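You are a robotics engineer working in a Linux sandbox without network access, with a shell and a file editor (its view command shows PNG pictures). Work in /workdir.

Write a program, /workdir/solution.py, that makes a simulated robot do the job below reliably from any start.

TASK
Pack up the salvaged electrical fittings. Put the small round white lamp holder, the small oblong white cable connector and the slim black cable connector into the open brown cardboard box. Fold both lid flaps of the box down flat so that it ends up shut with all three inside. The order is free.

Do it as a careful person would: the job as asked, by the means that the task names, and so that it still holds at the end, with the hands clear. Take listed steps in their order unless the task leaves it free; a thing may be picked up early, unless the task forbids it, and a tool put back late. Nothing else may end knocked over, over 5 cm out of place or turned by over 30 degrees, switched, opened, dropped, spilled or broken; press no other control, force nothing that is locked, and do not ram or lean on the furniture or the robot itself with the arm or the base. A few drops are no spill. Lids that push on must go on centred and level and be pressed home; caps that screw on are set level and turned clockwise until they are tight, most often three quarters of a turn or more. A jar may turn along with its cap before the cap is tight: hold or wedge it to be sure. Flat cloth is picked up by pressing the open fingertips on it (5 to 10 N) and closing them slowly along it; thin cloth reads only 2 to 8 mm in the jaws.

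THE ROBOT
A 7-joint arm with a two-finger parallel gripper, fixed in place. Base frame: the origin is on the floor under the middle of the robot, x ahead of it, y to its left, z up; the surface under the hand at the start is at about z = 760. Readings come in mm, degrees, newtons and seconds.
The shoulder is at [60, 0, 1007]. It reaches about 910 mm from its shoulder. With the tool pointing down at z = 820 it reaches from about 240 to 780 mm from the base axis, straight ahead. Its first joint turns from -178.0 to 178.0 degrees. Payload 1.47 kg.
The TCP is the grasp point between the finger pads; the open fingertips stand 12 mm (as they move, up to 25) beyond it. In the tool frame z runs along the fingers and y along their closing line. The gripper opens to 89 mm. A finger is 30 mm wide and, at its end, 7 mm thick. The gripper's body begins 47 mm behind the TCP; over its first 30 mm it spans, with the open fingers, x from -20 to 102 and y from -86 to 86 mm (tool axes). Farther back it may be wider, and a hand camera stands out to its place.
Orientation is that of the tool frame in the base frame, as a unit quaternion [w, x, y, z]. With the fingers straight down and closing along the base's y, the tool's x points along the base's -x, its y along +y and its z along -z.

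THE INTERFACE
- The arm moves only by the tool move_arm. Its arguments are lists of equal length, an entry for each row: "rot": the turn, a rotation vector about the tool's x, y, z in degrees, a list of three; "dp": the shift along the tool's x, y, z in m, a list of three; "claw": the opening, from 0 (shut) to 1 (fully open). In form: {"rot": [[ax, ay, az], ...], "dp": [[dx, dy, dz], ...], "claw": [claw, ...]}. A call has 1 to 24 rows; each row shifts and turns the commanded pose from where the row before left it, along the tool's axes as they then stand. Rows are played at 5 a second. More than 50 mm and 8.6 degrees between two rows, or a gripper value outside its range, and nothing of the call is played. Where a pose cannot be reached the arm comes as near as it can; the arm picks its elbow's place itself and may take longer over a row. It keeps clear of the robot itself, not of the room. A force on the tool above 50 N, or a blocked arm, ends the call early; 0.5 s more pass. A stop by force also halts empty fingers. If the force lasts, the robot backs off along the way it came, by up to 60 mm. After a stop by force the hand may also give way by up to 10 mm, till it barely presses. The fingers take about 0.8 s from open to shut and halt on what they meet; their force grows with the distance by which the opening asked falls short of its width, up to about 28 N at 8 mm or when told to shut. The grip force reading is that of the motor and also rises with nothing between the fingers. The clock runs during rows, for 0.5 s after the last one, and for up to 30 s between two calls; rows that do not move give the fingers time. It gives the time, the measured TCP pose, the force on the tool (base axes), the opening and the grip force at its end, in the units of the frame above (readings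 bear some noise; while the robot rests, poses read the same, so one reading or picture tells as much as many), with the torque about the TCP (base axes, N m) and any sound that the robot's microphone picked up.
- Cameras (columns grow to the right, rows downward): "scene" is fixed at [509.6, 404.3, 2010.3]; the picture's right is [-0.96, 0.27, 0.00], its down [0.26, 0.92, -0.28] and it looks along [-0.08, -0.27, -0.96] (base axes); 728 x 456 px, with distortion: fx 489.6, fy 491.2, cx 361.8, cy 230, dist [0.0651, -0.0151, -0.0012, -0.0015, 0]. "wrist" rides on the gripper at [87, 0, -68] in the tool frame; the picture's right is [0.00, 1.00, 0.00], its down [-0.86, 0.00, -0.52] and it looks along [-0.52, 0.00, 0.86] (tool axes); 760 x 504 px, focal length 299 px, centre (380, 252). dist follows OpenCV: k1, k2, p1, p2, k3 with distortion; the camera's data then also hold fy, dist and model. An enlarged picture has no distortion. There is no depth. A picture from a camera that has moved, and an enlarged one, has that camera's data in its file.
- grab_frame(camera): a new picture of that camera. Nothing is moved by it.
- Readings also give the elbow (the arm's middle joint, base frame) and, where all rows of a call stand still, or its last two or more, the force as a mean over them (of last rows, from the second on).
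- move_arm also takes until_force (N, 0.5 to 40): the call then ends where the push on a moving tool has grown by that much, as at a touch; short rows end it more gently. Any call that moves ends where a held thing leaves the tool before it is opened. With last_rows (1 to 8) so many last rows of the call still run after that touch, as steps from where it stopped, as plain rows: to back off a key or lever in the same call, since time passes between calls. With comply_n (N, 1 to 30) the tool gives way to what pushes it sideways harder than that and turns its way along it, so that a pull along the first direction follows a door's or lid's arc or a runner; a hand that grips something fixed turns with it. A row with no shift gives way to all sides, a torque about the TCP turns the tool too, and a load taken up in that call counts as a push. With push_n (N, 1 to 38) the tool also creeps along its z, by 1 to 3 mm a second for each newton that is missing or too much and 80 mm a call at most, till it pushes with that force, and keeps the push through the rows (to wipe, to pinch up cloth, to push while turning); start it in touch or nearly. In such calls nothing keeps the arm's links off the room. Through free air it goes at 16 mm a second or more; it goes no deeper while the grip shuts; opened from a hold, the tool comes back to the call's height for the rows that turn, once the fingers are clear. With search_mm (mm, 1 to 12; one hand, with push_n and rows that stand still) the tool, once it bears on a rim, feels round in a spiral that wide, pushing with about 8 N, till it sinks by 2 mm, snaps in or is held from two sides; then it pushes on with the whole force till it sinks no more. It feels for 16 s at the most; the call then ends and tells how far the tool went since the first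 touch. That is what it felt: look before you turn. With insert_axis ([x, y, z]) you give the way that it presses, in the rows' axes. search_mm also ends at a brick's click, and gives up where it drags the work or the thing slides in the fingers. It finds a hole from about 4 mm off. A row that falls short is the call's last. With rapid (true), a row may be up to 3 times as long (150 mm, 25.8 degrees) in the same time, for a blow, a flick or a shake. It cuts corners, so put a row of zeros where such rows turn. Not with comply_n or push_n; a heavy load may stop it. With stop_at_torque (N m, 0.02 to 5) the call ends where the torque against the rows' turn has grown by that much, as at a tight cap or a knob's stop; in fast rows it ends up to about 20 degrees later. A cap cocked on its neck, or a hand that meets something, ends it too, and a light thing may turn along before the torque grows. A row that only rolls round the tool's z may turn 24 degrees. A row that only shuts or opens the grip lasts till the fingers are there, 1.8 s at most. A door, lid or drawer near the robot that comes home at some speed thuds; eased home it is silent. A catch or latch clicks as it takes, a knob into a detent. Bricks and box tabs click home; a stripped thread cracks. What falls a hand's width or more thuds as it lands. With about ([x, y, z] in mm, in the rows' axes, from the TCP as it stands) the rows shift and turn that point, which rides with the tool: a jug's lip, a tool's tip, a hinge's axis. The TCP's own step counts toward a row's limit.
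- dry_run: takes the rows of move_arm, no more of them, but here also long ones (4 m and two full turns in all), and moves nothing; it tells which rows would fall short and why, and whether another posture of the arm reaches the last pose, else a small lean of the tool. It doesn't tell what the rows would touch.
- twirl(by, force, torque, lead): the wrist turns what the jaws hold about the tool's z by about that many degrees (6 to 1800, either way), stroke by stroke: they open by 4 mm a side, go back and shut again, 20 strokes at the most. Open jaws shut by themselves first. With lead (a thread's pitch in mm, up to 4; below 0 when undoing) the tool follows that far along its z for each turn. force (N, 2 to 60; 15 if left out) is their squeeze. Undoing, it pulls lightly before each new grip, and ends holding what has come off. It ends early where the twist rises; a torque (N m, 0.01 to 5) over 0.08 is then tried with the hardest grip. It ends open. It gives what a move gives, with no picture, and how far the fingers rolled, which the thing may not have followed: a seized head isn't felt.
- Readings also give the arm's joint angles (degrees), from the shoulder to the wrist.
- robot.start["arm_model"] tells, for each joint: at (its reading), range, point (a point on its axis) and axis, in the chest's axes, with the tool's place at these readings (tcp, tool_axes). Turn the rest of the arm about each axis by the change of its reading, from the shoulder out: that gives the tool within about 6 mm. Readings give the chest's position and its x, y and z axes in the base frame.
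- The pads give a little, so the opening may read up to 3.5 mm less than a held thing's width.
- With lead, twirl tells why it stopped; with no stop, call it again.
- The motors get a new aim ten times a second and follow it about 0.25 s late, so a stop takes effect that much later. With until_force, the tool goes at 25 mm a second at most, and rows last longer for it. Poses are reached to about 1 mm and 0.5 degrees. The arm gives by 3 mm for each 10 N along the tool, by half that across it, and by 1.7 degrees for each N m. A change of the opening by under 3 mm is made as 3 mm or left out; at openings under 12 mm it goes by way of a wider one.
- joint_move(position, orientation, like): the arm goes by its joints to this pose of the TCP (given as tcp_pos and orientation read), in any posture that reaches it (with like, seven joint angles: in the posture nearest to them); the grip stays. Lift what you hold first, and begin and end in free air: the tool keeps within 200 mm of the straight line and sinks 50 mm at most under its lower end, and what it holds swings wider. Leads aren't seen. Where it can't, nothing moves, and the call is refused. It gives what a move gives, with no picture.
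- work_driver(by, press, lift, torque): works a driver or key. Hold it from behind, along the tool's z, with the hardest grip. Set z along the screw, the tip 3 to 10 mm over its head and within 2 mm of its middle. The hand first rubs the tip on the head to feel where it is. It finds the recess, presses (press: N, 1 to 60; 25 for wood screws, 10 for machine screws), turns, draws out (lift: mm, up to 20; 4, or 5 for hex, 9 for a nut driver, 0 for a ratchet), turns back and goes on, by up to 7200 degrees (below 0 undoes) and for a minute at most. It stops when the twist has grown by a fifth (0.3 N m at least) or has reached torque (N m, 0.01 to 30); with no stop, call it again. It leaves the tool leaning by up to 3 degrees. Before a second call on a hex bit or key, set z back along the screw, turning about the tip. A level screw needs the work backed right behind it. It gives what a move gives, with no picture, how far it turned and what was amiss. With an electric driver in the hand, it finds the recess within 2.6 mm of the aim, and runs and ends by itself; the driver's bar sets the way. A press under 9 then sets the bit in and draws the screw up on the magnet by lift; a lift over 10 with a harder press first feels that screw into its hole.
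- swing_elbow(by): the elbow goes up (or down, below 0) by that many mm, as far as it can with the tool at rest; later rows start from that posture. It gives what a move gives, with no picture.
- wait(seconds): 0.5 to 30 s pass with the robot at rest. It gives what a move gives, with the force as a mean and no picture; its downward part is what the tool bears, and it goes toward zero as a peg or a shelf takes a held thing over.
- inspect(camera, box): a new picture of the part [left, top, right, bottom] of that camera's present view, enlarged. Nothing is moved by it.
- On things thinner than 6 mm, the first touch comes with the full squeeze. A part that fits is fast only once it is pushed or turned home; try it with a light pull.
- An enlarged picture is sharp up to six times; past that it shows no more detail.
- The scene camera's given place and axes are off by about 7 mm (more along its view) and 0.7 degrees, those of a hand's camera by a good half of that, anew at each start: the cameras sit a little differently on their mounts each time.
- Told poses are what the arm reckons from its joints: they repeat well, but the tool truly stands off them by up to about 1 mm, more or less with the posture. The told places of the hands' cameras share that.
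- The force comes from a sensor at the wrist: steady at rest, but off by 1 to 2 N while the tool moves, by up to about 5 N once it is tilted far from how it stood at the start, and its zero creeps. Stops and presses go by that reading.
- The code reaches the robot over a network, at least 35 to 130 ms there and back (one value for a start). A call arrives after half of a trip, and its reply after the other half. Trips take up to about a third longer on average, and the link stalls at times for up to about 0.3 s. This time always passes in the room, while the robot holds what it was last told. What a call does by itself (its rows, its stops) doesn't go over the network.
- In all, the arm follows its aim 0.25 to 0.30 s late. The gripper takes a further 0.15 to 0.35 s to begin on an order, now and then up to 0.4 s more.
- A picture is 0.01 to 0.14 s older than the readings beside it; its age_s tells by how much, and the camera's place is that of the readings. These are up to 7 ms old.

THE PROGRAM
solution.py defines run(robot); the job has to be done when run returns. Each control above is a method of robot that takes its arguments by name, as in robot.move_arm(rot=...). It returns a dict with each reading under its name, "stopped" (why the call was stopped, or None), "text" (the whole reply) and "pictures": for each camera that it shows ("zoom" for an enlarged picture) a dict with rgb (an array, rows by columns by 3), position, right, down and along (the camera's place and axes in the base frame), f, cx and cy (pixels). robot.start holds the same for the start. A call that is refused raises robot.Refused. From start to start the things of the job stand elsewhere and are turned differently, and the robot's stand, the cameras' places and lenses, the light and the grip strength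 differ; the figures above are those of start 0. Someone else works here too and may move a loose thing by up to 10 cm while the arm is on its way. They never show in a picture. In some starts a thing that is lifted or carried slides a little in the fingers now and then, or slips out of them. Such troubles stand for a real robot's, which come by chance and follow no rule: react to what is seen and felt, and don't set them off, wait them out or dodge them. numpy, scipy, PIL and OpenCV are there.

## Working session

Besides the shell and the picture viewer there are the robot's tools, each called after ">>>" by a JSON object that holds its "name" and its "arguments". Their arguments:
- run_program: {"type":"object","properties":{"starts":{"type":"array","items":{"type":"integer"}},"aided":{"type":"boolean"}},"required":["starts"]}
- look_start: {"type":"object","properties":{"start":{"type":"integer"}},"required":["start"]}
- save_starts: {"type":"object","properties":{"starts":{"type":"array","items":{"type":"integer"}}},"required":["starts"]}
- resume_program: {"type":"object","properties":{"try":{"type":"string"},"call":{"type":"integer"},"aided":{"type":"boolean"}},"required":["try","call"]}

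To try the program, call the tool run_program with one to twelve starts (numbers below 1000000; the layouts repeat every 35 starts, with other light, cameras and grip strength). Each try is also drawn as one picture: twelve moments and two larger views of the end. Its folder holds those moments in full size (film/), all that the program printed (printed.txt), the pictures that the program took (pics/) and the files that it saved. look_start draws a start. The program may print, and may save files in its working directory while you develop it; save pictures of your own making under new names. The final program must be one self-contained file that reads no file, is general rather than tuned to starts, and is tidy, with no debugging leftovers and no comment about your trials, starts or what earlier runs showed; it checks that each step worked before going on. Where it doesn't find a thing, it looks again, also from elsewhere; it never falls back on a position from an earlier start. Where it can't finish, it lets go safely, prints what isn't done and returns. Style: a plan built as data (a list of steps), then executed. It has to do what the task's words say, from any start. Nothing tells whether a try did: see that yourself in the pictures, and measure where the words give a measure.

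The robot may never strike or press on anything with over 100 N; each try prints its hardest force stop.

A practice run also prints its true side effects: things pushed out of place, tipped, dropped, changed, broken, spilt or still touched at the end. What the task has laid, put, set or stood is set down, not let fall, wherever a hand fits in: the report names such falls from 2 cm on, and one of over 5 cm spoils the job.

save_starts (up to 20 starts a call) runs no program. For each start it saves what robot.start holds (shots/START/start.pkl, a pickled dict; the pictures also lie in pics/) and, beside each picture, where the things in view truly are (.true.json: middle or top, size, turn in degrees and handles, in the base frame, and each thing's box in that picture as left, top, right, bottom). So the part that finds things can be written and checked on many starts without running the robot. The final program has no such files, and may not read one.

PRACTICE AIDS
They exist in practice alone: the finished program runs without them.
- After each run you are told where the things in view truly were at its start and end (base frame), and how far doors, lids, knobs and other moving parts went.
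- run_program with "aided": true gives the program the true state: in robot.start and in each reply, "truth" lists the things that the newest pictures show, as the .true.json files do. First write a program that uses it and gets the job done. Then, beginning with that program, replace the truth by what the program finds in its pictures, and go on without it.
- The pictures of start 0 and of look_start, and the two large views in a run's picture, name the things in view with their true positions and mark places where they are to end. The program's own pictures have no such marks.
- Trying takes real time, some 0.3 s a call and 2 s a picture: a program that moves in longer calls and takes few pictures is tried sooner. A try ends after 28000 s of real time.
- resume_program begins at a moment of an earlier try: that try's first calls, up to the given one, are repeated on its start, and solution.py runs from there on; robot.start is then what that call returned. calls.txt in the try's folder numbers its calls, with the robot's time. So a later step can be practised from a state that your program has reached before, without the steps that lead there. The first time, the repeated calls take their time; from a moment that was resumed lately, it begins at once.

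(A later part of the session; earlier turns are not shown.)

```bash
cd /workdir && ls && cp -r src keep/src_019 && wc -l src/*.py && cat src/1_geometry.py src/2_vision.py
```

```text
build.sh
dev
keep
mont.py
pics
runs
shots
solution.py
src
start0
viz
  213 src/1_geometry.py
  398 src/2_vision.py
  100 src/3_arm.py
   75 src/4_grasp.py
  230 src/5_job.py
 1016 total
"""Pack three electrical fittings into a cardboard box and fold its flaps shut.

Lengths are in mm and angles in degrees, in the robot's base frame. A pose is
[x, y, z, yaw, lean_x, lean_y]: the TCP, the heading of the hand's camera side, and how far
the fingers lean from straight down toward x and y.
"""
from contextlib import suppress
from dataclasses import dataclass, replace
from itertools import combinations, cycle, product

import cv2
import numpy as np
from scipy import ndimage, optimize
from scipy.spatial import KDTree, distance
from scipy.spatial.transform import Rotation

BENCH = 760.0
UP = np.array([0.0, 0.0, 1.0])


class Setback(Exception):
    """A step did not work out; it may be tried again."""


# ---------------------------------------------------------------- the arm's geometry

SHOULDER = np.array([60.0, 0.0, 1007.0])
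UPPER_ARM, FOREARM, FOREARM_BEND = 297.7, 351.2, 12.7
WRIST_BACK, WRIST_UP = 76.0, 247.0
LONGEST_SPAN = 634.0
ROLL_RANGE = 165.0
FULL_OPENING = 89.0
LENS = np.array([87.0, 0.0, -68.0])

# Rounded blocks: middle, half size, rounding.
HAND_BLOCKS = [
    (0, 0, -70, 29, 52, 28, 8),       # body, lower
    (0, 0, -125, 37, 52, 28, 20),     # body, upper
    (-44, 0, -100, 12, 17, 20, 1),    # box on its back
    (91, 0, -81, 17, 14, 18, 6),      # camera
    (58, 0, -103, 26, 5, 20, 5),      # camera's stalk
    (0, 0, -163, 11, 52, 11, 5),      # plug
    (0, 0, -210, 39, 39, 80, 39),     # flange
]
WRIST_BLOCKS = [(0, 0, 0, 41, 74, 41, 30), (35, 0, 15, 45, 50, 45, 45)]
FOREARM_BLOCKS = [(-100, 14, 0, 110, 60, 43, 30), (-260, 0, 0, 90, 45, 45, 45)]


def heading(angle):
    return np.array([np.cos(np.radians(angle)), np.sin(np.radians(angle))])


def wrap(angle, about=0.0):
    return about + (angle - about + 180) % 360 - 180


def unit(vector):
    return vector / max(np.linalg.norm(vector), 1e-9)


def bearing(point):
    return np.degrees(np.arctan2(point[1] - SHOULDER[1], point[0] - SHOULDER[0]))


def tilt(lean):
    return Rotation.from_rotvec([lean[1], -lean[0], 0.0], degrees=True).as_matrix()


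def axes(pose):
    c, s = heading(pose[3])
    return tilt(pose[4:]) @ np.array([[c, s, 0], [s, -c, 0], [0, 0, -1.0]])


def at_height(pose, z):
    return np.r_[pose[:2], z, pose[3:]]


def tip_length(opening):
    """How far the fingertips stand beyond the TCP; they swing forward as they shut."""
    return np.sqrt(55.0 ** 2 - (opening / 2 - 9) ** 2) - 30


def finger_blocks(opening):
    tip, half = tip_length(opening), opening / 2
    side = [(half + 3.5, tip - 10, 16, 3.5, 10, 1),
            (half + 7, tip - 29, 16, 7, 21, 2),
            (half + 20, tip - 55, 12, 14, 13, 10),
            (40 + 0.38 * opening, -42 - 0.27 * opening, 8, 14, 20, 7)]
    return [(0, sign * y, *rest) for sign in (1, -1) for y, *rest in side]


def wrist_frames(pose):
    """The wrist's place, its axes and the forearm's axes, with the elbow up."""
    along = axes(pose)[:, 2]
    foot = pose[:3] - WRIST_UP * along
    forearm = unit(np.r_[heading(bearing(foot)), -0.5])
    for _ in range(2):
        out = unit(forearm - (forearm @ along) * along)
        wrist = foot - WRIST_BACK * out
        line = wrist - SHOULDER
        span = np.linalg.norm(line)
        corner = np.arccos(min(1.0, (span ** 2 + FOREARM ** 2 - UPPER_ARM ** 2) / (2 * span * FOREARM)))
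        slope = np.degrees(np.arcsin(line[2] / span) - corner) - FOREARM_BEND
        level, rise = heading(max(slope, -60.0))
        forearm = np.r_[level * heading(bearing(wrist)), rise]
    side = np.cross(along, out)
    return wrist, np.c_[out, side, along], np.c_[forearm, side, np.cross(forearm, side)]


def posture(model, chest, pose):
    """The joint angles that reach a pose with the elbow straight up."""
    def misfit(angles):
        tcp, frame = np.array(model["tcp"]), np.array(model["tool_axes"]).T
        for point, axis, turn in zip(model["point"][::-1], model["axis"][::-1], (angles - model["at"])[::-1]):
            rotation = Rotation.from_rotvec(np.multiply(axis, turn), degrees=True).as_matrix()
            tcp, frame = point + rotation @ (tcp - point), rotation @ frame
        return np.r_[chest + tcp - pose[:3], 100 * (frame - axes(pose)).ravel(), angles[2]]

    guess = [bearing(pose), 0, 0, 90, 0, 90, bearing(pose) - pose[3]]
    return optimize.least_squares(misfit, guess, x_scale=10.0).x


def in_reach(pose):
    return np.linalg.norm(wrist_frames(pose)[0] - SHOULDER) <= LONGEST_SPAN


def lean_to_reach(pose):
    """The pose with the least added outward lean that brings it within reach."""
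    outward = np.r_[0, 0, 0, 0, heading(bearing(pose))]
    for lean in range(60):
        if in_reach(pose + lean * outward):
            break
    return pose + lean * outward


def view_pose(lens, yaw, lean):
    """The pose that puts the hand's camera at a given place."""
    pose = np.r_[0, 0, 0, yaw, lean * heading(yaw)]
    pose[:3] = np.asarray(lens) - axes(pose) @ LENS
    return pose


def block_distance(points, blocks):
    """Signed distance from each point to the nearest of some rounded blocks."""
    blocks = np.asarray(blocks, np.float32)
    excess = np.abs(points.astype(np.float32)[:, None] - blocks[:, :3]) - blocks[:, 3:6] + blocks[:, 6:]
    outside = np.linalg.norm(np.maximum(excess, 0), axis=2)
    return (outside + np.minimum(excess.max(2), 0) - blocks[:, 6]).min(1)


def clearance(pose, opening, obstacles):
    """The least gap between obstacle points and the hand, wrist or forearm."""
    wrist, wrist_axes, forearm_axes = wrist_frames(pose)
    groups = [(pose[:3], axes(pose), HAND_BLOCKS + finger_blocks(opening)),
              (wrist, wrist_axes, WRIST_BLOCKS), (wrist, forearm_axes, FOREARM_BLOCKS)]
    gap = 30.0
    for origin, frame, blocks in groups:
        table = np.asarray(blocks)
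        local = (obstacles - origin) @ frame
        near = ((local > (table[:, :3] - table[:, 3:6]).min(0) - gap)
                & (local < (table[:, :3] + table[:, 3:6]).max(0) + gap)).all(1)
        if near.any():
            gap = min(gap, float(block_distance(local[near], table).min()))
    return gap


# ---------------------------------------------------------------- the box

BOX_LENGTH, BOX_WIDTH, BOX_WALL = 252.0, 190.0, 4.0
FLOOR, RIM, HINGE = BENCH + BOX_WALL, BENCH + 218, BENCH + 220
FLAP_LENGTH = 93.0
LEFT, RIGHT = 1, -1


@dataclass
class Box:
    """Its own x runs along the hinges, away from the robot; a shut flap stands at 0 degrees."""
    x: float
    y: float
    yaw: float
    flaps: dict

    def to_base(self, points):
        c, s = heading(self.yaw)
        return np.asarray(points, float) @ np.array([[c, s, 0], [-s, c, 0], [0, 0, 1]]) + [self.x, self.y, 0]

    def to_own(self, points):
        c, s = heading(self.yaw)
        return (np.asarray(points, float) - [self.x, self.y, 0]) @ np.array([[c, -s, 0], [s, c, 0], [0, 0, 1]])

    def pose(self, own):
        """A pose given in the box's own frame, in the base frame."""
        lean = own[4] * heading(self.yaw) + own[5] * heading(self.yaw + 90)
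        return np.r_[self.to_base(own[:3]), own[3] + self.yaw, lean]

    def covers(self, places, margin=0.0):
        own = self.to_own(np.insert(places, 2, 0.0, axis=-1))[..., :2]
        return (np.abs(own) < np.array([BOX_LENGTH, BOX_WIDTH]) / 2 + margin).all(-1)

    def surface(self):
        """Points on the walls and flaps."""
        a, b = (BOX_LENGTH - BOX_WALL) / 2, (BOX_WIDTH - BOX_WALL) / 2
        xs, ys, zs = np.linspace(-a, a, 32), np.linspace(-b, b, 24), np.linspace(BENCH, RIM - 2, 28)
        points = list(product(xs, (-b, b), zs)) + list(product((-a, a), ys, zs))
        for side, angle in self.flaps.items():
            points += [flap_point(side, angle, r, x) for r in np.linspace(0, FLAP_LENGTH, 12) for x in xs]
        return self.to_base(points)


def flap_point(side, angle, radius, x, off=0.0):
    """A point of a flap, or one that stands off its outer face, in the box's own frame."""
    c, s = heading(angle)
    return np.array([x, side * (BOX_WIDTH / 2 - radius * c + off * s), HINGE + radius * s + off * c])


# ---------------------------------------------------------------- pictures

CLEAR_ROWS = 296                       # the fingers fill the hand camera's picture below this row
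ZOOM_BOX = [157, 0, 603, CLEAR_ROWS]


@dataclass
class Window:
    """A level rectangle of the room, sampled as a picture with x across and y down."""
    low: np.ndarray
    high: np.ndarray
    step: float

    @classmethod
    def around(cls, point, reach, step):
        return cls(np.asarray(point[:2]) - reach, np.asarray(point[:2]) + reach, step)

    @property
    def size(self):
        return tuple(int(n) + 1 for n in np.subtract(self.high, self.low) / self.step)

    def place(self, column, row):
        return self.low + self.step * np.stack([column, row], axis=-1)


class View:
    """A hand-camera picture, its told place corrected by the error of the camera's mount."""

    def __init__(self, picture, mount, rows=None):
        self.rgb = np.ascontiguousarray(picture["rgb"][:rows])
        self.f = picture["f"]
        self.centre = np.array([picture["cx"], picture["cy"]]) - 0.5
        self.told_eye = np.array(picture["position"], float)
        self.told_axes = np.array([picture["right"], picture["down"], picture["along"]], float).T
        self.remount(mount)

    def remount(self, mount):
        self.eye = self.told_eye + self.told_axes @ mount[:3]
        self.axes = self.told_axes @ Rotation.from_rotvec(mount[3:], degrees=True).as_matrix()

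    def pixels(self, points):
        local = (points - self.eye) @ self.axes
        return self.centre + self.f * local[..., :2] / np.maximum(local[..., 2:], 1.0)

    def points(self, pixels, z):
        rays = np.insert((pixels - self.centre) / self.f, 2, 1.0, axis=-1) @ self.axes.T
        return self.eye + rays * ((z - self.eye[2]) / rays[..., 2])[..., None]

    def from_above(self, window, z):
        """The picture laid out on the level plane at z, and where it has anything to show."""
        lens = np.array([[self.f, 0, self.centre[0]], [0, self.f, self.centre[1]], [0, 0, 1]])
        plane = np.c_[[window.step, 0, 0], [0, window.step, 0], np.r_[window.low, z] - self.eye]
        warp = dict(M=lens @ self.axes.T @ plane, dsize=window.size, flags=cv2.INTER_LINEAR | cv2.WARP_INVERSE_MAP)
        fill = np.median(self.rgb[::4, ::4], axis=(0, 1)).tolist()
        seen = cv2.warpPerspective(np.full(self.rgb.shape[:2], 255, np.uint8), **warp) == 255
        return cv2.warpPerspective(self.rgb, borderValue=fill, **warp), seen


WORK_AREA = Window(np.array([230.0, -420.0]), np.array([860.0, 760.0]), 1.5)


def ramp(value, low, high):
    return np.clip((value - low) / (high - low), 0, 1)


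def grey(rgb):
    return cv2.cvtColor(rgb, cv2.COLOR_RGB2GRAY)


def fit_mount(views):
    """The mount error at which the bench's grain falls on the same spots in all views."""
    sift = cv2.SIFT_create(contrastThreshold=0.01)
    marks = []
    for view in views:
        rgb, seen = view.from_above(WORK_AREA, BENCH)
        keys, codes = sift.detectAndCompute(grey(rgb), cv2.erode(seen.astype(np.uint8), np.ones((9, 9))))
        if len(keys) > 1:
            spots = np.array([np.r_[WORK_AREA.place(*key.pt), BENCH] for key in keys])
            marks.append((view, spots, view.pixels(spots), codes))
    pairs = []
    for (a, a_spots, a_pixels, a_codes), (b, b_spots, b_pixels, b_codes) in combinations(marks, 2):
        near = (distance.cdist(a_spots, b_spots) < 40).astype(np.uint8)
        matches = [m[0] for m in cv2.BFMatcher().knnMatch(a_codes, b_codes, 2, near)
                   if len(m) == 2 and m[0].distance < 0.7 * m[1].distance]
        if matches:
            pairs.append((a, a_pixels[[m.queryIdx for m in matches]], b, b_pixels[[m.trainIdx for m in matches]]))
    if not pairs:
        raise Setback("the survey pictures have nothing in common")

    def misfit(mount):
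        for view in views:
            view.remount(mount)
        return np.concatenate([a.points(p, BENCH) - b.points(q, BENCH) for a, p, b, q in pairs])[:, :2]

    mount, limit = np.zeros(6), np.array([20, 20, 20, 2.5, 2.5, 2.5])
    for scale in (4.0, 1.5, 0.6):
        mount = optimize.least_squares(lambda m: misfit(m).ravel(), mount, loss="cauchy", f_scale=scale,
                                       bounds=(-limit, limit)).x
    if (np.linalg.norm(misfit(mount), axis=1) < 1.5).sum() < 100:
        raise Setback("the survey pictures do not agree")
    return mount


def relief(main, others):
    """Points on the surfaces in the main view, by matching the views level by level."""
    def local_mean(image):
        return cv2.GaussianBlur(image, (0, 0), 2.4)

    def grain(view):
        image = cv2.GaussianBlur(np.log(grey(view.rgb).astype(np.float32) + 25), (0, 0), 0.8)
        image -= cv2.GaussianBlur(image, (0, 0), 3)
        return image / np.sqrt(local_mean(image * image) + 0.006 ** 2)

    own, grains = grain(main), [grain(view) for view in others]
    rows, columns = own.shape
    corners = np.float32([[0, 0], [columns, 0], [columns, rows], [0, rows]])
    above = main.eye[2] - BENCH
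    levels = main.eye[2] - 1 / np.linspace(1 / (above + 14), 1 / (above - 215), 80)
    match = np.zeros((len(levels), rows, columns), np.float32)
    for (k, z), (view, image) in product(enumerate(levels), zip(others, grains)):
        warp = cv2.getPerspectiveTransform(corners, np.float32(view.pixels(main.points(corners, z))))
        laid = cv2.warpPerspective(image, warp, (columns, rows), flags=cv2.INTER_LINEAR | cv2.WARP_INVERSE_MAP)
        match[k] += local_mean(own * laid) / len(others)
    best = match.argmax(0).clip(1, len(levels) - 2)
    below, peak, over = (np.take_along_axis(match, best[None] + k, 0)[0] for k in (-1, 0, 1))
    between = np.clip((over - below) / np.maximum(4 * peak - 2 * below - 2 * over, 1e-4), -0.5, 0.5)
    heights = np.interp(best + between, np.arange(len(levels)), levels)
    for k in range(-4, 5):
        np.put_along_axis(match, np.clip(best[None] + k, 0, len(levels) - 1), -1, 0)
    sure = np.where((peak > 0.55) & (peak - match.max(0) > 0.12), best, -1).astype(np.int16)
    cv2.filterSpeckles(sure, -1, 60, 1)
    row, column = np.nonzero(sure >= 0)
    points = main.points(np.c_[column, row], heights[row, column])
    on_bench = np.abs(points[:, 2] - BENCH) < 8
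    if on_bench.any():
        points[:, 2] -= np.median(points[on_bench, 2]) - BENCH
    return points


def thinned(points, cell=4.0):
    """One point for each cell of a grid that holds several."""
    _, index, count = np.unique(np.round(points / cell), axis=0, return_index=True, return_counts=True)
    return points[index[count >= 3]]


def without_strays(points):
    return points[KDTree(points).query_ball_point(points, 10.0, return_length=True) >= 7]


# ---------------------------------------------------------------- finding the box

def cardboard_middle(view):
    """The middle of the largest patch that is more orange than the wood about it."""
    window = Window(WORK_AREA.low, WORK_AREA.high + [100, 0], 5.0)
    rgb, seen = view.from_above(window, RIM)
    red, green, blue = np.log(rgb.astype(np.float32) + 6).transpose(2, 0, 1)
    warmth = green - blue - np.median((green - blue)[seen])
    card = ramp(warmth, 0.08, 0.25) * (red - green < 2 * (green - blue)) * seen
    share = cv2.GaussianBlur(card.astype(np.float32), (0, 0), 70 / window.step)
    if share.max() < 0.15:
        raise Setback("no cardboard in sight")
    return window.place(*cv2.minMaxLoc(share)[3])


def rim_edges():
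    a, b = BOX_LENGTH / 2 - 1, BOX_WIDTH / 2 - 0.5
    corners = np.array([[-a, -b, RIM], [a, -b, RIM], [a, b, RIM], [-a, b, RIM]])
    return np.stack([corners, np.roll(corners, 1, axis=0)], axis=1)


def flap_edges(side, angle):
    """A flap's two ends and its free edge, which tells most about its angle and so counts threefold."""
    a = BOX_LENGTH / 2 - 1.5
    corners = np.array([flap_point(side, angle, r, x) for r, x in
                        ((0, -a), (FLAP_LENGTH, -a), (FLAP_LENGTH, a), (0, a))])
    return corners[np.array([(0, 1), (2, 3)] + [(1, 2)] * 3)]


class EdgeMap:
    """Tells how well straight edges of the room coincide with edges in a view."""

    def __init__(self, view, blur):
        self.view = view
        image = cv2.GaussianBlur(np.log(view.rgb.astype(np.float32) + 15).mean(2), (0, 0), 0.8)
        gx, gy = (cv2.Sobel(image, cv2.CV_32F, *order) / 8 for order in ((1, 0), (0, 1)))
        weight = 1 / (gx * gx + gy * gy + 0.04 ** 2)
        self.tensor = [cv2.GaussianBlur(weight * part, (0, 0), blur) for part in (gx * gx, 2 * gx * gy, gy * gy)]

    def support(self, edges):
        ends = self.view.pixels(edges)
        start, run = ends[..., :1, :], ends[..., 1:, :] - ends[..., :1, :]
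        column, row = np.moveaxis(start + run * np.linspace(0.04, 0.96, 16)[:, None], -1, 0)
        c, s = np.moveaxis(run / (np.linalg.norm(run, axis=-1, keepdims=True) + 1e-6), -1, 0)
        xx, xy, yy = (ndimage.map_coordinates(part, [row, column], order=1) for part in self.tensor)
        return ((yy - xx) * (c * c - s * s) - 2 * xy * c * s).mean((-1, -2))


def fit_box(views, near):
    """The box near a given place, with the angles of its flaps, from views from above."""
    rough, fine = ([EdgeMap(view, blur) for view in views] for blur in (3.5, 1.6))

    def support(edge_maps, edges):
        return np.mean([edge_map.support(edges) for edge_map in edge_maps], axis=0)

    def with_flaps(place, edge_maps, step):
        box, total = Box(*place, {}), 0.0
        angles = np.arange(0, 151, step)
        for side in (LEFT, RIGHT):
            by_angle = support(edge_maps, box.to_base([flap_edges(side, angle) for angle in angles]))
            box.flaps[side] = float(angles[by_angle.argmax()])
            total += by_angle.max() / 4
        return total + support(edge_maps, box.to_base(rim_edges())) / 2, box

    def refined(box):
        def misfit(v):
            parts = (rim_edges(), rim_edges(), flap_edges(LEFT, v[3]), flap_edges(RIGHT, v[4]))
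            return -np.mean([support(fine, Box(*v[:3], {}).to_base(edges)) for edges in parts])

        start = np.array([box.x, box.y, box.yaw, box.flaps[LEFT], box.flaps[RIGHT]])
        options = dict(initial_simplex=start + np.vstack([np.zeros(5), np.diag([3, 3, 1.5, 3, 3])]), xatol=0.1)
        return with_flaps(optimize.minimize(misfit, start, method="Nelder-Mead", options=options).x[:3], fine, 1)

    yaws, steps = np.arange(-90, 90, 3), np.arange(-110, 111, 5)
    shifts = np.stack(np.meshgrid(steps, steps, [0], indexing="ij"), axis=-1)[:, :, :, None]
    table = np.array([support(rough, Box(*near, yaw, {}).to_base(rim_edges()) + shifts) for yaw in yaws])
    peaks = np.argwhere(table == ndimage.maximum_filter(table, 3))
    places = [(near[0] + steps[i], near[1] + steps[j], yaws[k])
              for k, i, j in peaks[np.argsort(-table[tuple(peaks.T)])[:20]]]
    likely = sorted((with_flaps(place, rough, 3) for place in places), key=lambda fit: -fit[0])
    quality, box = max((refined(box) for _, box in likely[:3]), key=lambda fit: fit[0])
    note("box", np.round([box.x, box.y, box.yaw, quality], 2), box.flaps, [round(float(q), 2) for q, _ in likely[:3]])
    if quality < 0.4:
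        raise Setback("the box's edges are not to be seen")
    return box


def floor_changed(box, before, after):
    """Whether pairs of views into the box agree that something new, of a fitting's size, lies on its floor."""
    window = Window.around([box.x, box.y], 150.0, 1.5)
    floor = box.covers(window.place(*np.meshgrid(*map(np.arange, window.size))), -15)
    changes, play = [], np.ones((3, 3))
    for pair in zip(before, after):
        old, new = (cv2.GaussianBlur(np.log(grey(view.from_above(window, FLOOR + 12)[0]) + np.float32(10)), (0, 0), 1.5)
                    for view in pair)
        new -= np.median((new - old)[floor])
        change = np.maximum(new - cv2.dilate(old, play), cv2.erode(old, play) - new).clip(0)
        changes.append(cv2.GaussianBlur(change, (0, 0), 2)[floor])
    note("change", round(float(np.sort(np.min(changes, axis=0))[-150]), 2))
    return (np.min(changes, axis=0) > 0.16).sum() * window.step ** 2 > 340


# ---------------------------------------------------------------- finding the fittings

@dataclass(frozen=True)
class Shape:
    """A way that a fitting lies, seen from above."""
    parts: tuple                       # each (tone, middle along the axis, length, width, rounding), body first
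    height: float
    level: float                       # the height at which its outline shows

    @property
    def round(self):
        return self.parts[0][2] == self.parts[0][3]

    @property
    def width(self):
        return self.parts[0][3]

    @property
    def ends(self):
        return min(m - n / 2 for _, m, n, *_ in self.parts), max(m + n / 2 for _, m, n, *_ in self.parts)

    def distances(self, offsets, angle):
        """Signed distance to each part's outline, for level offsets from the body's middle."""
        flat = np.c_[offsets @ heading(angle), offsets @ heading(angle + 90), np.zeros(len(offsets))]
        return [block_distance(flat, [(m, 0, 0, n / 2, w / 2, 100, r)]) for _, m, n, w, r in self.parts]


@dataclass(frozen=True)
class Fitting:
    name: str
    shapes: tuple                      # lying flat first, then as it may land after a fall


LAMP_HOLDER = Fitting("white lamp holder", (
    Shape((("white", 0, 41, 41, 20.5),), 24, 22),
    Shape((("white", 0, 39, 24, 2),), 41, 28)))
WHITE_CONNECTOR = Fitting("white cable connector", (
    Shape((("white", 0, 50, 22, 3), ("white", 30, 16, 11, 1)), 18, 11),
    Shape((("white", 0, 50, 18, 3), ("white", 30, 16, 11, 1)), 22, 15),
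    Shape((("white", 0, 22, 18, 3),), 54, 48)))
BLACK_CONNECTOR = Fitting("black cable connector", (
    Shape((("black", 0, 40, 18, 3), ("metal", 31, 22, 11, 1)), 14, 8),
    Shape((("black", 0, 40, 14, 3), ("metal", 31, 22, 11, 1)), 18, 11)))


@dataclass
class Sighting:
    shape: Shape
    score: float
    place: np.ndarray
    angle: float
    ground: float = BENCH


def tones(rgb, step):
    """How white, black, metallic and unlike wood each pixel is, against the bench about it."""
    small = cv2.resize(rgb, None, fx=step / 6, fy=step / 6, interpolation=cv2.INTER_AREA)
    bench = np.log(cv2.resize(cv2.medianBlur(small, 25), rgb.shape[1::-1]) + np.float32(20))
    red, _, blue = (np.log(rgb + np.float32(20)) - bench).transpose(2, 0, 1)
    cool = blue - red
    headroom = np.clip((np.log(np.float32(275)) - bench[..., 2]) / 0.32, 0.2, 1)    # white clips in bright light
    black = ramp(-red, 0.07, 0.45) * ramp(cool, 0.06, 0.18)
    return dict(white=ramp(blue / headroom, 0.33 - 0.25 * headroom, 0.3) * ramp(cool / headroom, -0.02, 0.06),
                black=cv2.morphologyEx(black, cv2.MORPH_CLOSE, np.ones((1 + 2 * round(1.6 / step),) * 2)),  # glints
                metal=ramp(blue, -0.35, 0.0) * ramp(cool, 0.02, 0.1),
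                other=ramp(cool, 0.03, 0.16))


def stencil(shape, angle, step):
    """Weights for each tone that sum to 1 on the shape, and its outline's two sides by sector."""
    n = int(52 / step)
    offsets = np.stack(np.meshgrid(*[np.arange(-n, n + 1) * step] * 2), axis=-1).reshape(-1, 2)
    parts = shape.distances(offsets, angle)
    whole = np.min(parts, axis=0)

    def zone(distances, low, high):
        weights = ramp(distances - low, -step / 2, step / 2) * ramp(high - distances, -step / 2, step / 2)
        return np.float32(weights / weights.sum()).reshape(2 * n + 1, -1)

    tone, margin = shape.parts[0][0], zone(whole, 1, 9)
    if shape.round:
        weights = {tone: 0.7 * (zone(whole, -4.5, 0) - margin), "other": 0.3 * (zone(whole, -99, 0) - margin)}
    else:
        weights = {tone: 0.7 * zone(parts[0], -99, 0) - 0.7 * margin, "other": -0.3 * margin}
        end_tone = shape.parts[-1][0]
        weights[end_tone] = weights.get(end_tone, 0) + 0.3 * zone(parts[-1], -99, -1)
    along, across = offsets @ heading(angle) / shape.parts[0][2], offsets @ heading(angle + 90) / shape.width
    sector = np.round(np.arctan2(across, along) * 4 / np.pi).astype(int).reshape(2 * n + 1, -1) % 8
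    return weights, sector, zone(np.maximum(parts[0], whole), -4.5, 0), margin


def response(maps, weights):
    return sum(cv2.filter2D(maps[tone], -1, kernel) for tone, kernel in weights.items())


def pinpoint(view, rough, reach=6.0):
    """The best match close to a rough sighting, marked down where its outline has gaps."""
    shape, window = rough.shape, Window.around(rough.place, 90.0, 1.0)
    rgb, seen = view.from_above(window, rough.ground + shape.level)
    maps = {tone: image * seen for tone, image in tones(rgb, window.step).items()}
    near = np.hypot(*np.ogrid[-90:91, -90:91]) <= reach
    matches = []
    for angle in [0.0] if shape.round else rough.angle + np.arange(-12, 13, 3):
        _, peak, _, spot = cv2.minMaxLoc(response(maps, stencil(shape, angle, 1.0)[0]), near.astype(np.uint8))
        matches.append((peak, angle, spot))
    peak, angle, (column, row) = max(matches)
    _, sector, inside, outside = stencil(shape, angle, 1.0)
    patch = cv2.getRectSubPix(maps[shape.parts[0][0]], sector.shape, (column, row))
    inner, outer = (np.bincount(sector.ravel(), (patch * zone).ravel()) / np.bincount(sector.ravel(), zone.ravel())
                    for zone in (inside, outside))
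    outline = np.sort(inner - outer)[:3].mean()
    return replace(rough, score=(peak + outline) / 2, place=window.place(column, row), angle=angle)


def sightings(view, shape, window):
    """What might be of the shape in a part of a view."""
    rgb, seen = view.from_above(window, BENCH + shape.level)
    maps = {tone: image * seen for tone, image in tones(rgb, window.step).items()}
    angles = [0] if shape.round else range(0, 360, 15)
    match = np.array([response(maps, stencil(shape, angle, window.step)[0]) for angle in angles])
    best = match.max(0) * cv2.erode(seen.astype(np.uint8), np.ones((15, 15)))
    rows, columns = np.nonzero((best == ndimage.maximum_filter(best, 25)) & (best > 0.25))
    peaks = sorted(zip(best[rows, columns], rows, columns), reverse=True)[:8]
    return [pinpoint(view, Sighting(shape, peak, window.place(column, row), angles[match[:, row, column].argmax()]))
            for peak, row, column in peaks]


def with_ground(sighting, points):
    """The sighting with the level that it lies on; None if its height doesn't suit its shape."""
    from_body = sighting.shape.distances(points[:, :2] - sighting.place, sighting.angle)[0]
    top, about = points[from_body < 0, 2], points[(from_body > 6) & (from_body < 25), 2]
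    if len(top) == 0 or len(about) == 0:
        return None
    ground = np.percentile(about, 25)
    ground = ground if BENCH + 4 < ground < BENCH + 15 else BENCH
    note("  seen", np.round([sighting.score, *sighting.place, sighting.angle], 2), sighting.shape.height, round(np.percentile(top, 80) - BENCH), ground)
    if abs(np.percentile(top, 80) - ground - sighting.shape.height) > 12:
        return None
    return replace(sighting, ground=ground)


def obstacles_about(sighting, points):
    """The surface points that stand above the ground and are no part of what was sighted."""
    apart = np.min(sighting.shape.distances(points[:, :2] - sighting.place, sighting.angle), axis=0) > 9
    return without_strays(points[apart & (points[:, 2] > sighting.ground + 5)])
```

```bash
cd /workdir && cat src/3_arm.py src/4_grasp.py
```

```text
# ---------------------------------------------------------------- moving the arm

CRUISE = BENCH + 385                   # the TCP's height for passing over upright flaps with a load
ROW_TURN = 7.5
MAX_ROWS = 24
TOUCH = 5.0


def shaft(pose, top=CRUISE):
    """The poses straight above a pose, from the top down to it."""
    heights = np.linspace(top, pose[2], 2 + int(abs(top - pose[2]) / 35))
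    return [lean_to_reach(at_height(pose, z)) for z in heights]


def subdivided(start, way, stride):
    poses = [start]
    for goal in way:
        change = goal - poses[-1]
        count = max(np.linalg.norm(change[:3]) / stride, np.linalg.norm(change[3:]) / ROW_TURN)
        poses += list(np.linspace(poses[-1], goal, int(count) + 2)[1:])
    return poses


class Arm:
    def __init__(self, robot):
        self.robot = robot
        self.reading = robot.start
        self.claw = 1.0

    @property
    def opening(self):
        return self.reading["gripper_width"]

    @property
    def pose(self):
        w, x, y, z = self.reading["orientation"]
        frame = Rotation.from_quat([x, y, z, w]).as_matrix()
        lean = unit(frame[:2, 2]) * np.degrees(np.arccos(np.clip(-frame[2, 2], -1, 1)))
        level = tilt(lean).T @ frame
        tcp = self.reading["tcp_pos"]
        yaw = wrap(np.degrees(np.arctan2(level[1, 0], level[0, 0])), bearing(tcp) - self.reading["joint angles"][6])
        return np.r_[tcp, yaw, lean]

    def move(self, way, stride=40.0, **options):
        """Follow a way of poses; tells whether something stopped the arm."""
        poses = subdivided(self.pose, way, stride)
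        rows = [(Rotation.from_matrix(axes(a).T @ axes(b)).as_rotvec(degrees=True).tolist(),
                 (axes(a).T @ (b - a)[:3] / 1000).tolist()) for a, b in zip(poses, poses[1:])]
        for first in range(0, len(rows), MAX_ROWS):
            rot, dp = zip(*rows[first:first + MAX_ROWS])
            self.reading = self.robot.move_arm(rot=list(rot), dp=list(dp), claw=[self.claw] * len(dp), **options)
            if self.reading["stopped"]:
                return True
            if np.linalg.norm(self.pose[:3] - poses[first + len(dp)][:3]) > 12:
                raise Setback("the arm does not reach where it should")
        return False

    def feel(self, way, stride=40.0):
        """Follow a way slowly, as far as the first touch; tells whether there was one."""
        return self.move(way, stride, until_force=TOUCH)

    def go(self, way):
        if self.move(way):
            raise Setback(f"the arm was stopped: {self.reading['stopped']}")

    def rise(self):
        if self.pose[2] < CRUISE - 10:
            self.go(shaft(self.pose)[-2::-1])

    def swing(self, goal):
        """Go to a pose by the joints, with the elbow up."""
        x, y, z, w = Rotation.from_matrix(axes(goal)).as_quat().tolist()
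        angles = posture(self.robot.start["arm_model"], self.robot.start["chest position"], goal)
        self.reading = self.robot.joint_move(position=goal[:3].tolist(), orientation=[w, x, y, z], like=angles.tolist())
        if self.reading["stopped"]:
            raise Setback(f"the arm was stopped: {self.reading['stopped']}")
        if np.abs(angles - self.reading["joint angles"])[3:].max() > 10:
            raise Setback("the arm took an awkward posture")

    def travel(self, goal):
        """Go to a pose at or above cruising height, over everything on the bench; in stages if need be."""
        self.rise()
        try:
            self.swing(lean_to_reach(goal))
        except self.robot.Refused:
            for stage in np.linspace(self.pose, goal, 4)[1:]:
                self.swing(lean_to_reach(stage))

    def grip(self, opening):
        self.claw = float(np.clip(opening / FULL_OPENING, 0, 1))
        self.reading = self.robot.move_arm(rot=[[0, 0, 0]] * 3, dp=[[0, 0, 0]] * 3, claw=[self.claw] * 3)

    def wide_picture(self):
        return self.robot.grab_frame(camera="wrist")["pictures"]["wrist"]

    def close_picture(self, top=0):
        left, _, right, rows = ZOOM_BOX
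        return self.robot.inspect(camera="wrist", box=[left, top, right, top + rows])["pictures"]["zoom"]


# ---------------------------------------------------------------- choosing where the hand goes down

TIP_GAP = 1.5                          # between the fingertips and the ground under a fitting
AMPLE_GAP = 12.0


@dataclass
class Approach:
    """A way to bring the hand straight down, with a cost for how awkward it is."""
    pose: np.ndarray
    width: float                       # of the fitting between the pads
    opening: float
    cost: float


def pinch_pose(place, ground, yaw, lean, width):
    """The pose with the pads about a place and the fingers' lowest corner just off the ground."""
    pose = np.r_[place, ground + tip_length(width), yaw, lean * heading(yaw)]
    corners = np.array(list(product((-16, 16), (-width / 2 - 7, width / 2 + 7), [tip_length(width)])))
    for _ in range(2):
        pose = lean_to_reach(pose)
        pose[:2] = place - (tip_length(width) - 8) * axes(pose)[:2, 2]
        pose[2] = ground + TIP_GAP - (corners @ axes(pose)[2]).min()
    return pose


def grasps(sighting):
    """The ways to take a fitting: across its body, or failing that from end to end."""
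    shape = sighting.shape
    if shape.round:
        holds = [(0.0, yaw, shape.width, 0.0) for yaw in range(0, 360, 15)]
    else:
        back, front = shape.ends
        middle = (back + front) / 2
        holds = [(middle / 3 + shift, sighting.angle + turn, shape.width, abs(shift) / 2)
                 for shift, turn in product((0, -8, 6), (0, 180))]
        holds += [(middle, sighting.angle + turn, front - back, 25.0) for turn in (90, 270)]
    outward = bearing(sighting.place)
    for (shift, yaw, width, cost), lean, margin in product(holds, (0, -10, 10, -20, 20, -30, 30), (24, 12)):
        yaw = wrap(yaw, outward)
        if abs(yaw - outward) <= ROLL_RANGE:
            pose = pinch_pose(sighting.place + shift * heading(sighting.angle), sighting.ground, yaw, lean, width)
            askew = abs(pose[4:] @ heading(yaw + 90))
            cost += abs(lean) / 2 + askew + (24 - margin) / 4 + abs(yaw - outward) / 90
            yield Approach(pose, width, min(width + margin, FULL_OPENING), cost)


def placings(box, spot, width):
    """The ways to bring a fitting to the floor of the box, at or near its spot (x, y, yaw in the box)."""
    for x, y, yaw in product((0, -15, 15, -40, 40, -80), (0, -10, 10), (0, -15, 15, -90, 90)):
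        pose = box.pose(np.r_[spot[0] + x, spot[1] + y, FLOOR + tip_length(width) - 3, spot[2] + yaw, 0, 0])
        if abs(pose[3] - bearing(pose)) <= ROLL_RANGE:
            yield Approach(pose, width, width + 10, (abs(x) + abs(y) + abs(yaw) / 2) / 4)


def safest(approaches, obstacles):
    """The approach that is best by its cost and by the room about the hand on its way down."""
    best, least, room = None, np.inf, -np.inf
    for approach in sorted(approaches, key=lambda each: each.cost):
        if approach.cost >= least:
            break
        gap = AMPLE_GAP
        for pose in shaft(approach.pose)[::-1]:
            gap = min(gap, clearance(pose, approach.opening, obstacles))
            cost = approach.cost + (AMPLE_GAP - gap) ** 2 / 5
            if cost >= least:
                break
        else:
            best, least, room = approach, cost, gap
    note("approach", np.round(best.pose, 1), best.opening, round(best.cost, 1), round(room, 1))
    if room < -3:
        raise Setback("there is no room for the hand")
    return best
```

```bash
cd /workdir && cat src/5_job.py
```

```text
# ---------------------------------------------------------------- the steps of the job

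# The camera's place, the hand's yaw and its lean: over the bench, and looking ahead for the box.
SURVEY = [((500, -50, 1380), 0, 42), ((470, 0, 1330), 0, 25), ((470, 300, 1330), 0, 25),
          ((430, 250, 1230), 100, 8), ((430, 250, 1230), -60, 8)]
VANTAGES = [((500, -50, 1380), 0, 42), ((480, -200, 1350), 0, 35), ((480, 200, 1380), 0, 42)]
# The rounds of a search: the camera's places over the bench, and the hand's turn for the closer looks.
ROUNDS = [([(450, 130, 1330), (450, 420, 1330)], 0),
          ([(600, 250, 1300), (450, -150, 1330), (400, 300, 1250)], 60),
          ([(400, 50, 1250), (560, 500, 1300)], -60)]
SCAN_HEIGHT = BENCH + 470
LIKELY, CERTAIN = 0.4, 0.6             # scores of a sighting
TRIES = 8
ON_BENCH, CARRIED, SET_DOWN = range(3)


class Job:
    def __init__(self, robot):
        self.arm = Arm(robot)
        self.mount = np.zeros(6)
        self.vantages = cycle(VANTAGES)
        self.box = None
        self.floor_views = None        # into the box, from before the present fitting went in
        self.grasp = None              # the last one by which the present fitting was lifted
        self.progress = ON_BENCH       # how far the present fitting has got since it was last seen lying

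    def holding(self):
        """Whether the fingers, given time to shut, still have the fitting between them."""
        if self.grasp is None or self.arm.claw > 0:
            return False
        self.arm.grip(0)
        return self.arm.opening > 3

    def look(self, pose):
        self.arm.travel(pose)
        return View(self.arm.close_picture(), self.mount)

    def look_wide(self, place):
        self.arm.travel(view_pose(*place))
        return View(self.arm.wide_picture(), self.mount, CLEAR_ROWS)

    def look_at_box(self):
        """Measure the box from two places above it, anew if it was not where they aimed; gives the views."""
        for _ in range(3):
            near = np.array([self.box.x, self.box.y])
            views = [self.look(view_pose([*near + (-60, side), HINGE + 400], 0, 25)) for side in (50, -50)]
            self.box = fit_box(views, near)
            if np.linalg.norm([self.box.x, self.box.y] - near) < 20:
                return views
        raise Setback("the box does not stay in one place")

    def survey(self):
        """Measure how the camera sits on its mount."""
        self.mount = fit_mount([self.look_wide(place) for place in SURVEY])

    def find_box(self):
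        """Look for the box, from another place at each try."""
        self.box = Box(*cardboard_middle(self.look_wide(next(self.vantages))), 0.0, {})
        self.floor_views = self.look_at_box()

    def likeliest(self, views, shapes, window, least):
        """The sightings outside the box that score high enough, the best first."""
        found = [each for view, shape in product(views, shapes) for each in sightings(view, shape, window)
                 if each.score > least and not self.box.covers(each.place)]
        return sorted(found, key=lambda each: -each.score)

    def scan(self, shapes, place, turn):
        """Look at a place from three sides; gives a sighting and what stands about it, or None."""
        yaw = bearing(place)
        out, across = heading(yaw), heading(yaw + 90)
        middle = SHOULDER[:2] + out * np.clip(np.linalg.norm(place - SHOULDER[:2]) - 20, 380, 680)
        *others, main = (self.look(view_pose([*middle + shift, SCAN_HEIGHT], yaw + turn, 18))
                         for shift in (-50 * (out + across), -50 * (out - across), 0))
        points = thinned(relief(main, others))
        for candidate in self.likeliest([main], shapes, Window.around(place, 160.0, 1.5), CERTAIN):
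            sighting = with_ground(candidate, points)
            if sighting:
                return sighting, obstacles_about(sighting, points)
        return None

    def leads(self, shapes, lookouts):
        """Places that are worth a closer look: the likeliest sightings, and where a lost fitting was lifted."""
        views = [self.look(view_pose(lens, 0, 18)) for lens in lookouts]
        places = [each.place for each in self.likeliest(views, shapes, WORK_AREA, LIKELY)]
        if self.grasp:
            places.insert(1, self.grasp.pose[:2])
        apart = []
        for place in places:
            if all(np.linalg.norm(place - other) > 80 for other in apart):
                apart.append(place)
        note("leads", np.round(apart).tolist())
        return apart[:5]

    def search(self, fitting):
        """Look over the bench and scan place after place, till the fitting is found."""
        for number, (lookouts, turn) in enumerate(ROUNDS):
            shapes = fitting.shapes if self.grasp or number > 0 else fitting.shapes[:1]
            for place in self.leads(shapes, lookouts):
                with suppress(self.arm.robot.Refused):     # a place that the hand cannot look at is passed over
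                    found = self.scan(shapes, place, turn)
                    if found:
                        return found
        return None

    def pick_up(self, fitting, sighting, obstacles):
        arm = self.arm
        grasp = safest(grasps(sighting), np.vstack([obstacles, self.box.surface()]))
        hover = at_height(grasp.pose, grasp.pose[2] + 105)
        arm.grip(grasp.opening)
        arm.travel(shaft(hover)[0])
        arm.go(shaft(hover))
        again = pinpoint(View(arm.close_picture(90), self.mount), sighting, 8.0)
        note("again", np.round([again.score, *(again.place - sighting.place), again.angle - sighting.angle], 2))
        if again.score < LIKELY or np.linalg.norm(again.place - sighting.place) > 6:
            raise Setback(f"the {fitting.name} is no longer where it was")
        if arm.feel(shaft(grasp.pose, hover[2])):
            if arm.pose[2] > grasp.pose[2] + 6:
                raise Setback("the fingers met something")
            arm.go([at_height(arm.pose, arm.pose[2] + 2)])
        arm.grip(0)
        note("grip", arm.opening, np.round(arm.pose - grasp.pose, 1))
        if abs(arm.opening - grasp.width) > 5.5:
            arm.grip(grasp.opening)
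            raise Setback(f"the fingers did not close on the {fitting.name}")
        self.grasp = replace(grasp, width=arm.opening)
        arm.rise()

    def lower(self, placing):
        """Bring what the hand holds straight down till it touches, let go and withdraw."""
        arm, lowest = self.arm, placing.pose
        near = at_height(lowest, lowest[2] + 46)
        arm.travel(shaft(lowest)[0])
        touched = arm.feel(shaft(near)) or arm.feel(shaft(lowest, near[2])[1:], 2.2)
        note("down", touched, np.round(arm.pose - lowest, 1), arm.opening, arm.reading["ft_force"], arm.reading["elbow"])
        if not self.holding():
            raise Setback("the fitting slipped from the fingers")
        if not touched or arm.pose[2] > lowest[2] + 60:
            raise Setback("the fitting did not come down on the floor")
        arm.grip(placing.opening)
        arm.go([pose for pose in shaft(lowest)[::-1] if pose[2] > arm.pose[2]])

    def pack(self, fitting, spot):
        """Bring a fitting into the box from wherever it is now."""
        found = None if self.holding() else self.search(fitting)
        if found:
            self.progress = ON_BENCH
            self.pick_up(fitting, *found)
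        if self.holding():
            self.progress = CARRIED
            self.look_at_box()
            self.lower(safest(placings(self.box, spot, self.grasp.width), self.box.surface()))
            self.progress = SET_DOWN
        if self.progress == ON_BENCH:
            raise Setback(f"the {fitting.name} is nowhere to be seen")
        views = self.look_at_box()
        if not floor_changed(self.box, self.floor_views, views) and (found or self.progress == CARRIED):
            raise Setback(f"the {fitting.name} is not to be seen in the box")
        self.floor_views, self.grasp, self.progress = views, None, ON_BENCH

    def fold(self, side):
        """Sweep a flap down from behind with the shut fingertips, and ease it home."""
        def tips_at(own):
            tip = self.box.to_base(own)
            pose = lean_to_reach(np.r_[tip + tip_length(0) * UP, self.box.yaw, 0, 0])
            return np.r_[tip - tip_length(0) * axes(pose)[:, 2], pose[3:]]

        arm, x, radius = self.arm, -60, 65
        self.look_at_box()
        behind = tips_at(flap_point(side, max(self.box.flaps[side], 100), FLAP_LENGTH, x) + [0, side * 28, -38])
        sweep = [tips_at(flap_point(side, angle, radius, x, 9)) for angle in np.linspace(90, 5, 12)]
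        home = tips_at(flap_point(side, 0, radius, x, -3))
        arm.grip(0)
        arm.travel(shaft(behind)[0])
        if arm.feel(shaft(behind) + sweep):
            raise Setback("the fingers met something firm")
        touched = arm.feel([home], 0.9)
        note("fold", touched, np.round(arm.pose - home, 1), arm.reading["ft_force"])
        if not touched or arm.pose[2] > home[2] + 14:
            raise Setback("the flap did not come to lie on the rim")
        arm.rise()

    def see_shut(self):
        self.look_at_box()
        raised = [side for side, angle in self.box.flaps.items() if angle > 10]
        for side in raised:
            self.fold(side)
        if raised:
            raise Setback("a flap had come up again")

    def leave_off(self):
        """Put back what the hand holds, and take the hand clear."""
        if self.holding():
            self.lower(replace(self.grasp, pose=at_height(self.grasp.pose, self.grasp.pose[2] - 8)))
        self.arm.rise()


# The spots in the box lie to the right of its middle, where the forearm passes between the flaps.
PLAN = [
    ("survey the bench", Job.survey, ()),
    ("find the box", Job.find_box, ()),
    ("put the white cable connector into the box", Job.pack, (WHITE_CONNECTOR, (-44, -18, 45))),
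    ("put the black cable connector into the box", Job.pack, (BLACK_CONNECTOR, (4, -18, 45))),
    ("put the white lamp holder into the box", Job.pack, (LAMP_HOLDER, (52, -18, 135))),
    ("fold the left flap down", Job.fold, (LEFT,)),
    ("fold the right flap down", Job.fold, (RIGHT,)),
    ("see that the box stays shut", Job.see_shut, ()),
]


def attempt(job, title, step, arguments):
    """Try a step till it works; tells whether it did."""
    for _ in range(TRIES):
        try:
            step(job, *arguments)
            return True
        except (Setback, job.arm.robot.Refused) as setback:
            print(f"Setback ({title}): {setback}")
    return False


def run(robot):
    job = Job(robot)
    for number, entry in enumerate(PLAN):
        if not attempt(job, *entry):
            attempt(job, "let go safely", Job.leave_off, ())
            print("Not done:", "; ".join(title for title, _, _ in PLAN[number:]))
            return
    print("Done: the three fittings are in the box, and it is shut.")
```

```bash
cd /workdir && cat build.sh && cat dev/sum.sh && ls runs | tail -8 && dev/sum.sh 019 | cut -c1-200 | head -120; grep -c REFUSED runs/019*/trace.txt
```

```text
#!/bin/bash
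cd /workdir
if [ "$1" = dev ]; then cat src/*.py dev/tail.py > solution.py
else cat src/*.py | grep -v '^ *note(' > solution.py; fi
python3 -c "import ast;ast.parse(open('solution.py').read())" && wc -l solution.py
#!/bin/bash
# compact summary of a run's traces
for d in /workdir/runs/$1*; do echo "== ${d##*/}"; grep -E 'TRUTH|^again|^grip|^down|^approach|^change|^fold|^Setback|heard|leant|hardest|REFUSED|seen' $d/trace.txt | python3 -c "
import sys,re
out=[]
for l in sys.stdin:
    l=l.strip(); n=re.findall(r'-?\d+\.?\d*',l)
    if l.startswith('TRUTH'):
        if '$2' and 1: out.append(('L' if 'lamp' in l else l[6].upper())+'(%d,%d,%d)t%s'%(*map(float,n[3:6]),n[7] if len(n)>7 else ''))
    elif l.startswith('seen'): out.append('seen '+n[0])
    elif l.startswith('again'): out.append('ag '+n[0])
    elif l.startswith('change'): out.append('ch '+n[0]+' |')
    elif l.startswith('fold'): out.append('fold '+n[2])
    elif l.startswith('approach'): out.append('lean %d gap %s'%((float(n[4])**2+float(n[5])**2)**.5,n[-1]))
    elif l.startswith('grip'): out.append('w'+n[0])
    elif l.startswith('down'): out.append('down '+n[2])
    elif 'REFUSED' in l: out.append('REF')
    elif l.startswith('Setback'): out.append('!!'+l[l.index(':')+1:])
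    else: out.append(l.split()[0]+l[l.index('{'):][:18])
print(' '.join(out)[:1500])"; done
017_start40
017_start7
018_start12
018_start27
018_start3
018_start36
019_start12
019_start40
== 019_start12
seen 0.87 lean 0 gap 12.0 ag 0.93 w22.0 lean 0 gap 12.0 down 17.7 ch 0.29 | seen 0.84 lean 0 gap 12.0 ag 0.87 w18.0 lean 0 gap 12.0 down 14.2 ch 0.25 | seen 0.95 lean 0 gap 12.0 ag 0.88 w40.9 lean 0 g
== 019_start40
seen 0.88 lean 0 gap 12.0 ag 0.89 w22.0 lean 0 gap 12.0 down 11.2 ch 0.34 | seen 0.82 lean 0 gap 12.0 ag 0.83 w18.0 lean 0 gap 12.0 down 10.6 ch 0.25 | seen 0.87 lean 0 gap 12.0 ag 0.83 w40.5 lean 0 g
runs/019_start12/trace.txt:1
runs/019_start40/trace.txt:1
```

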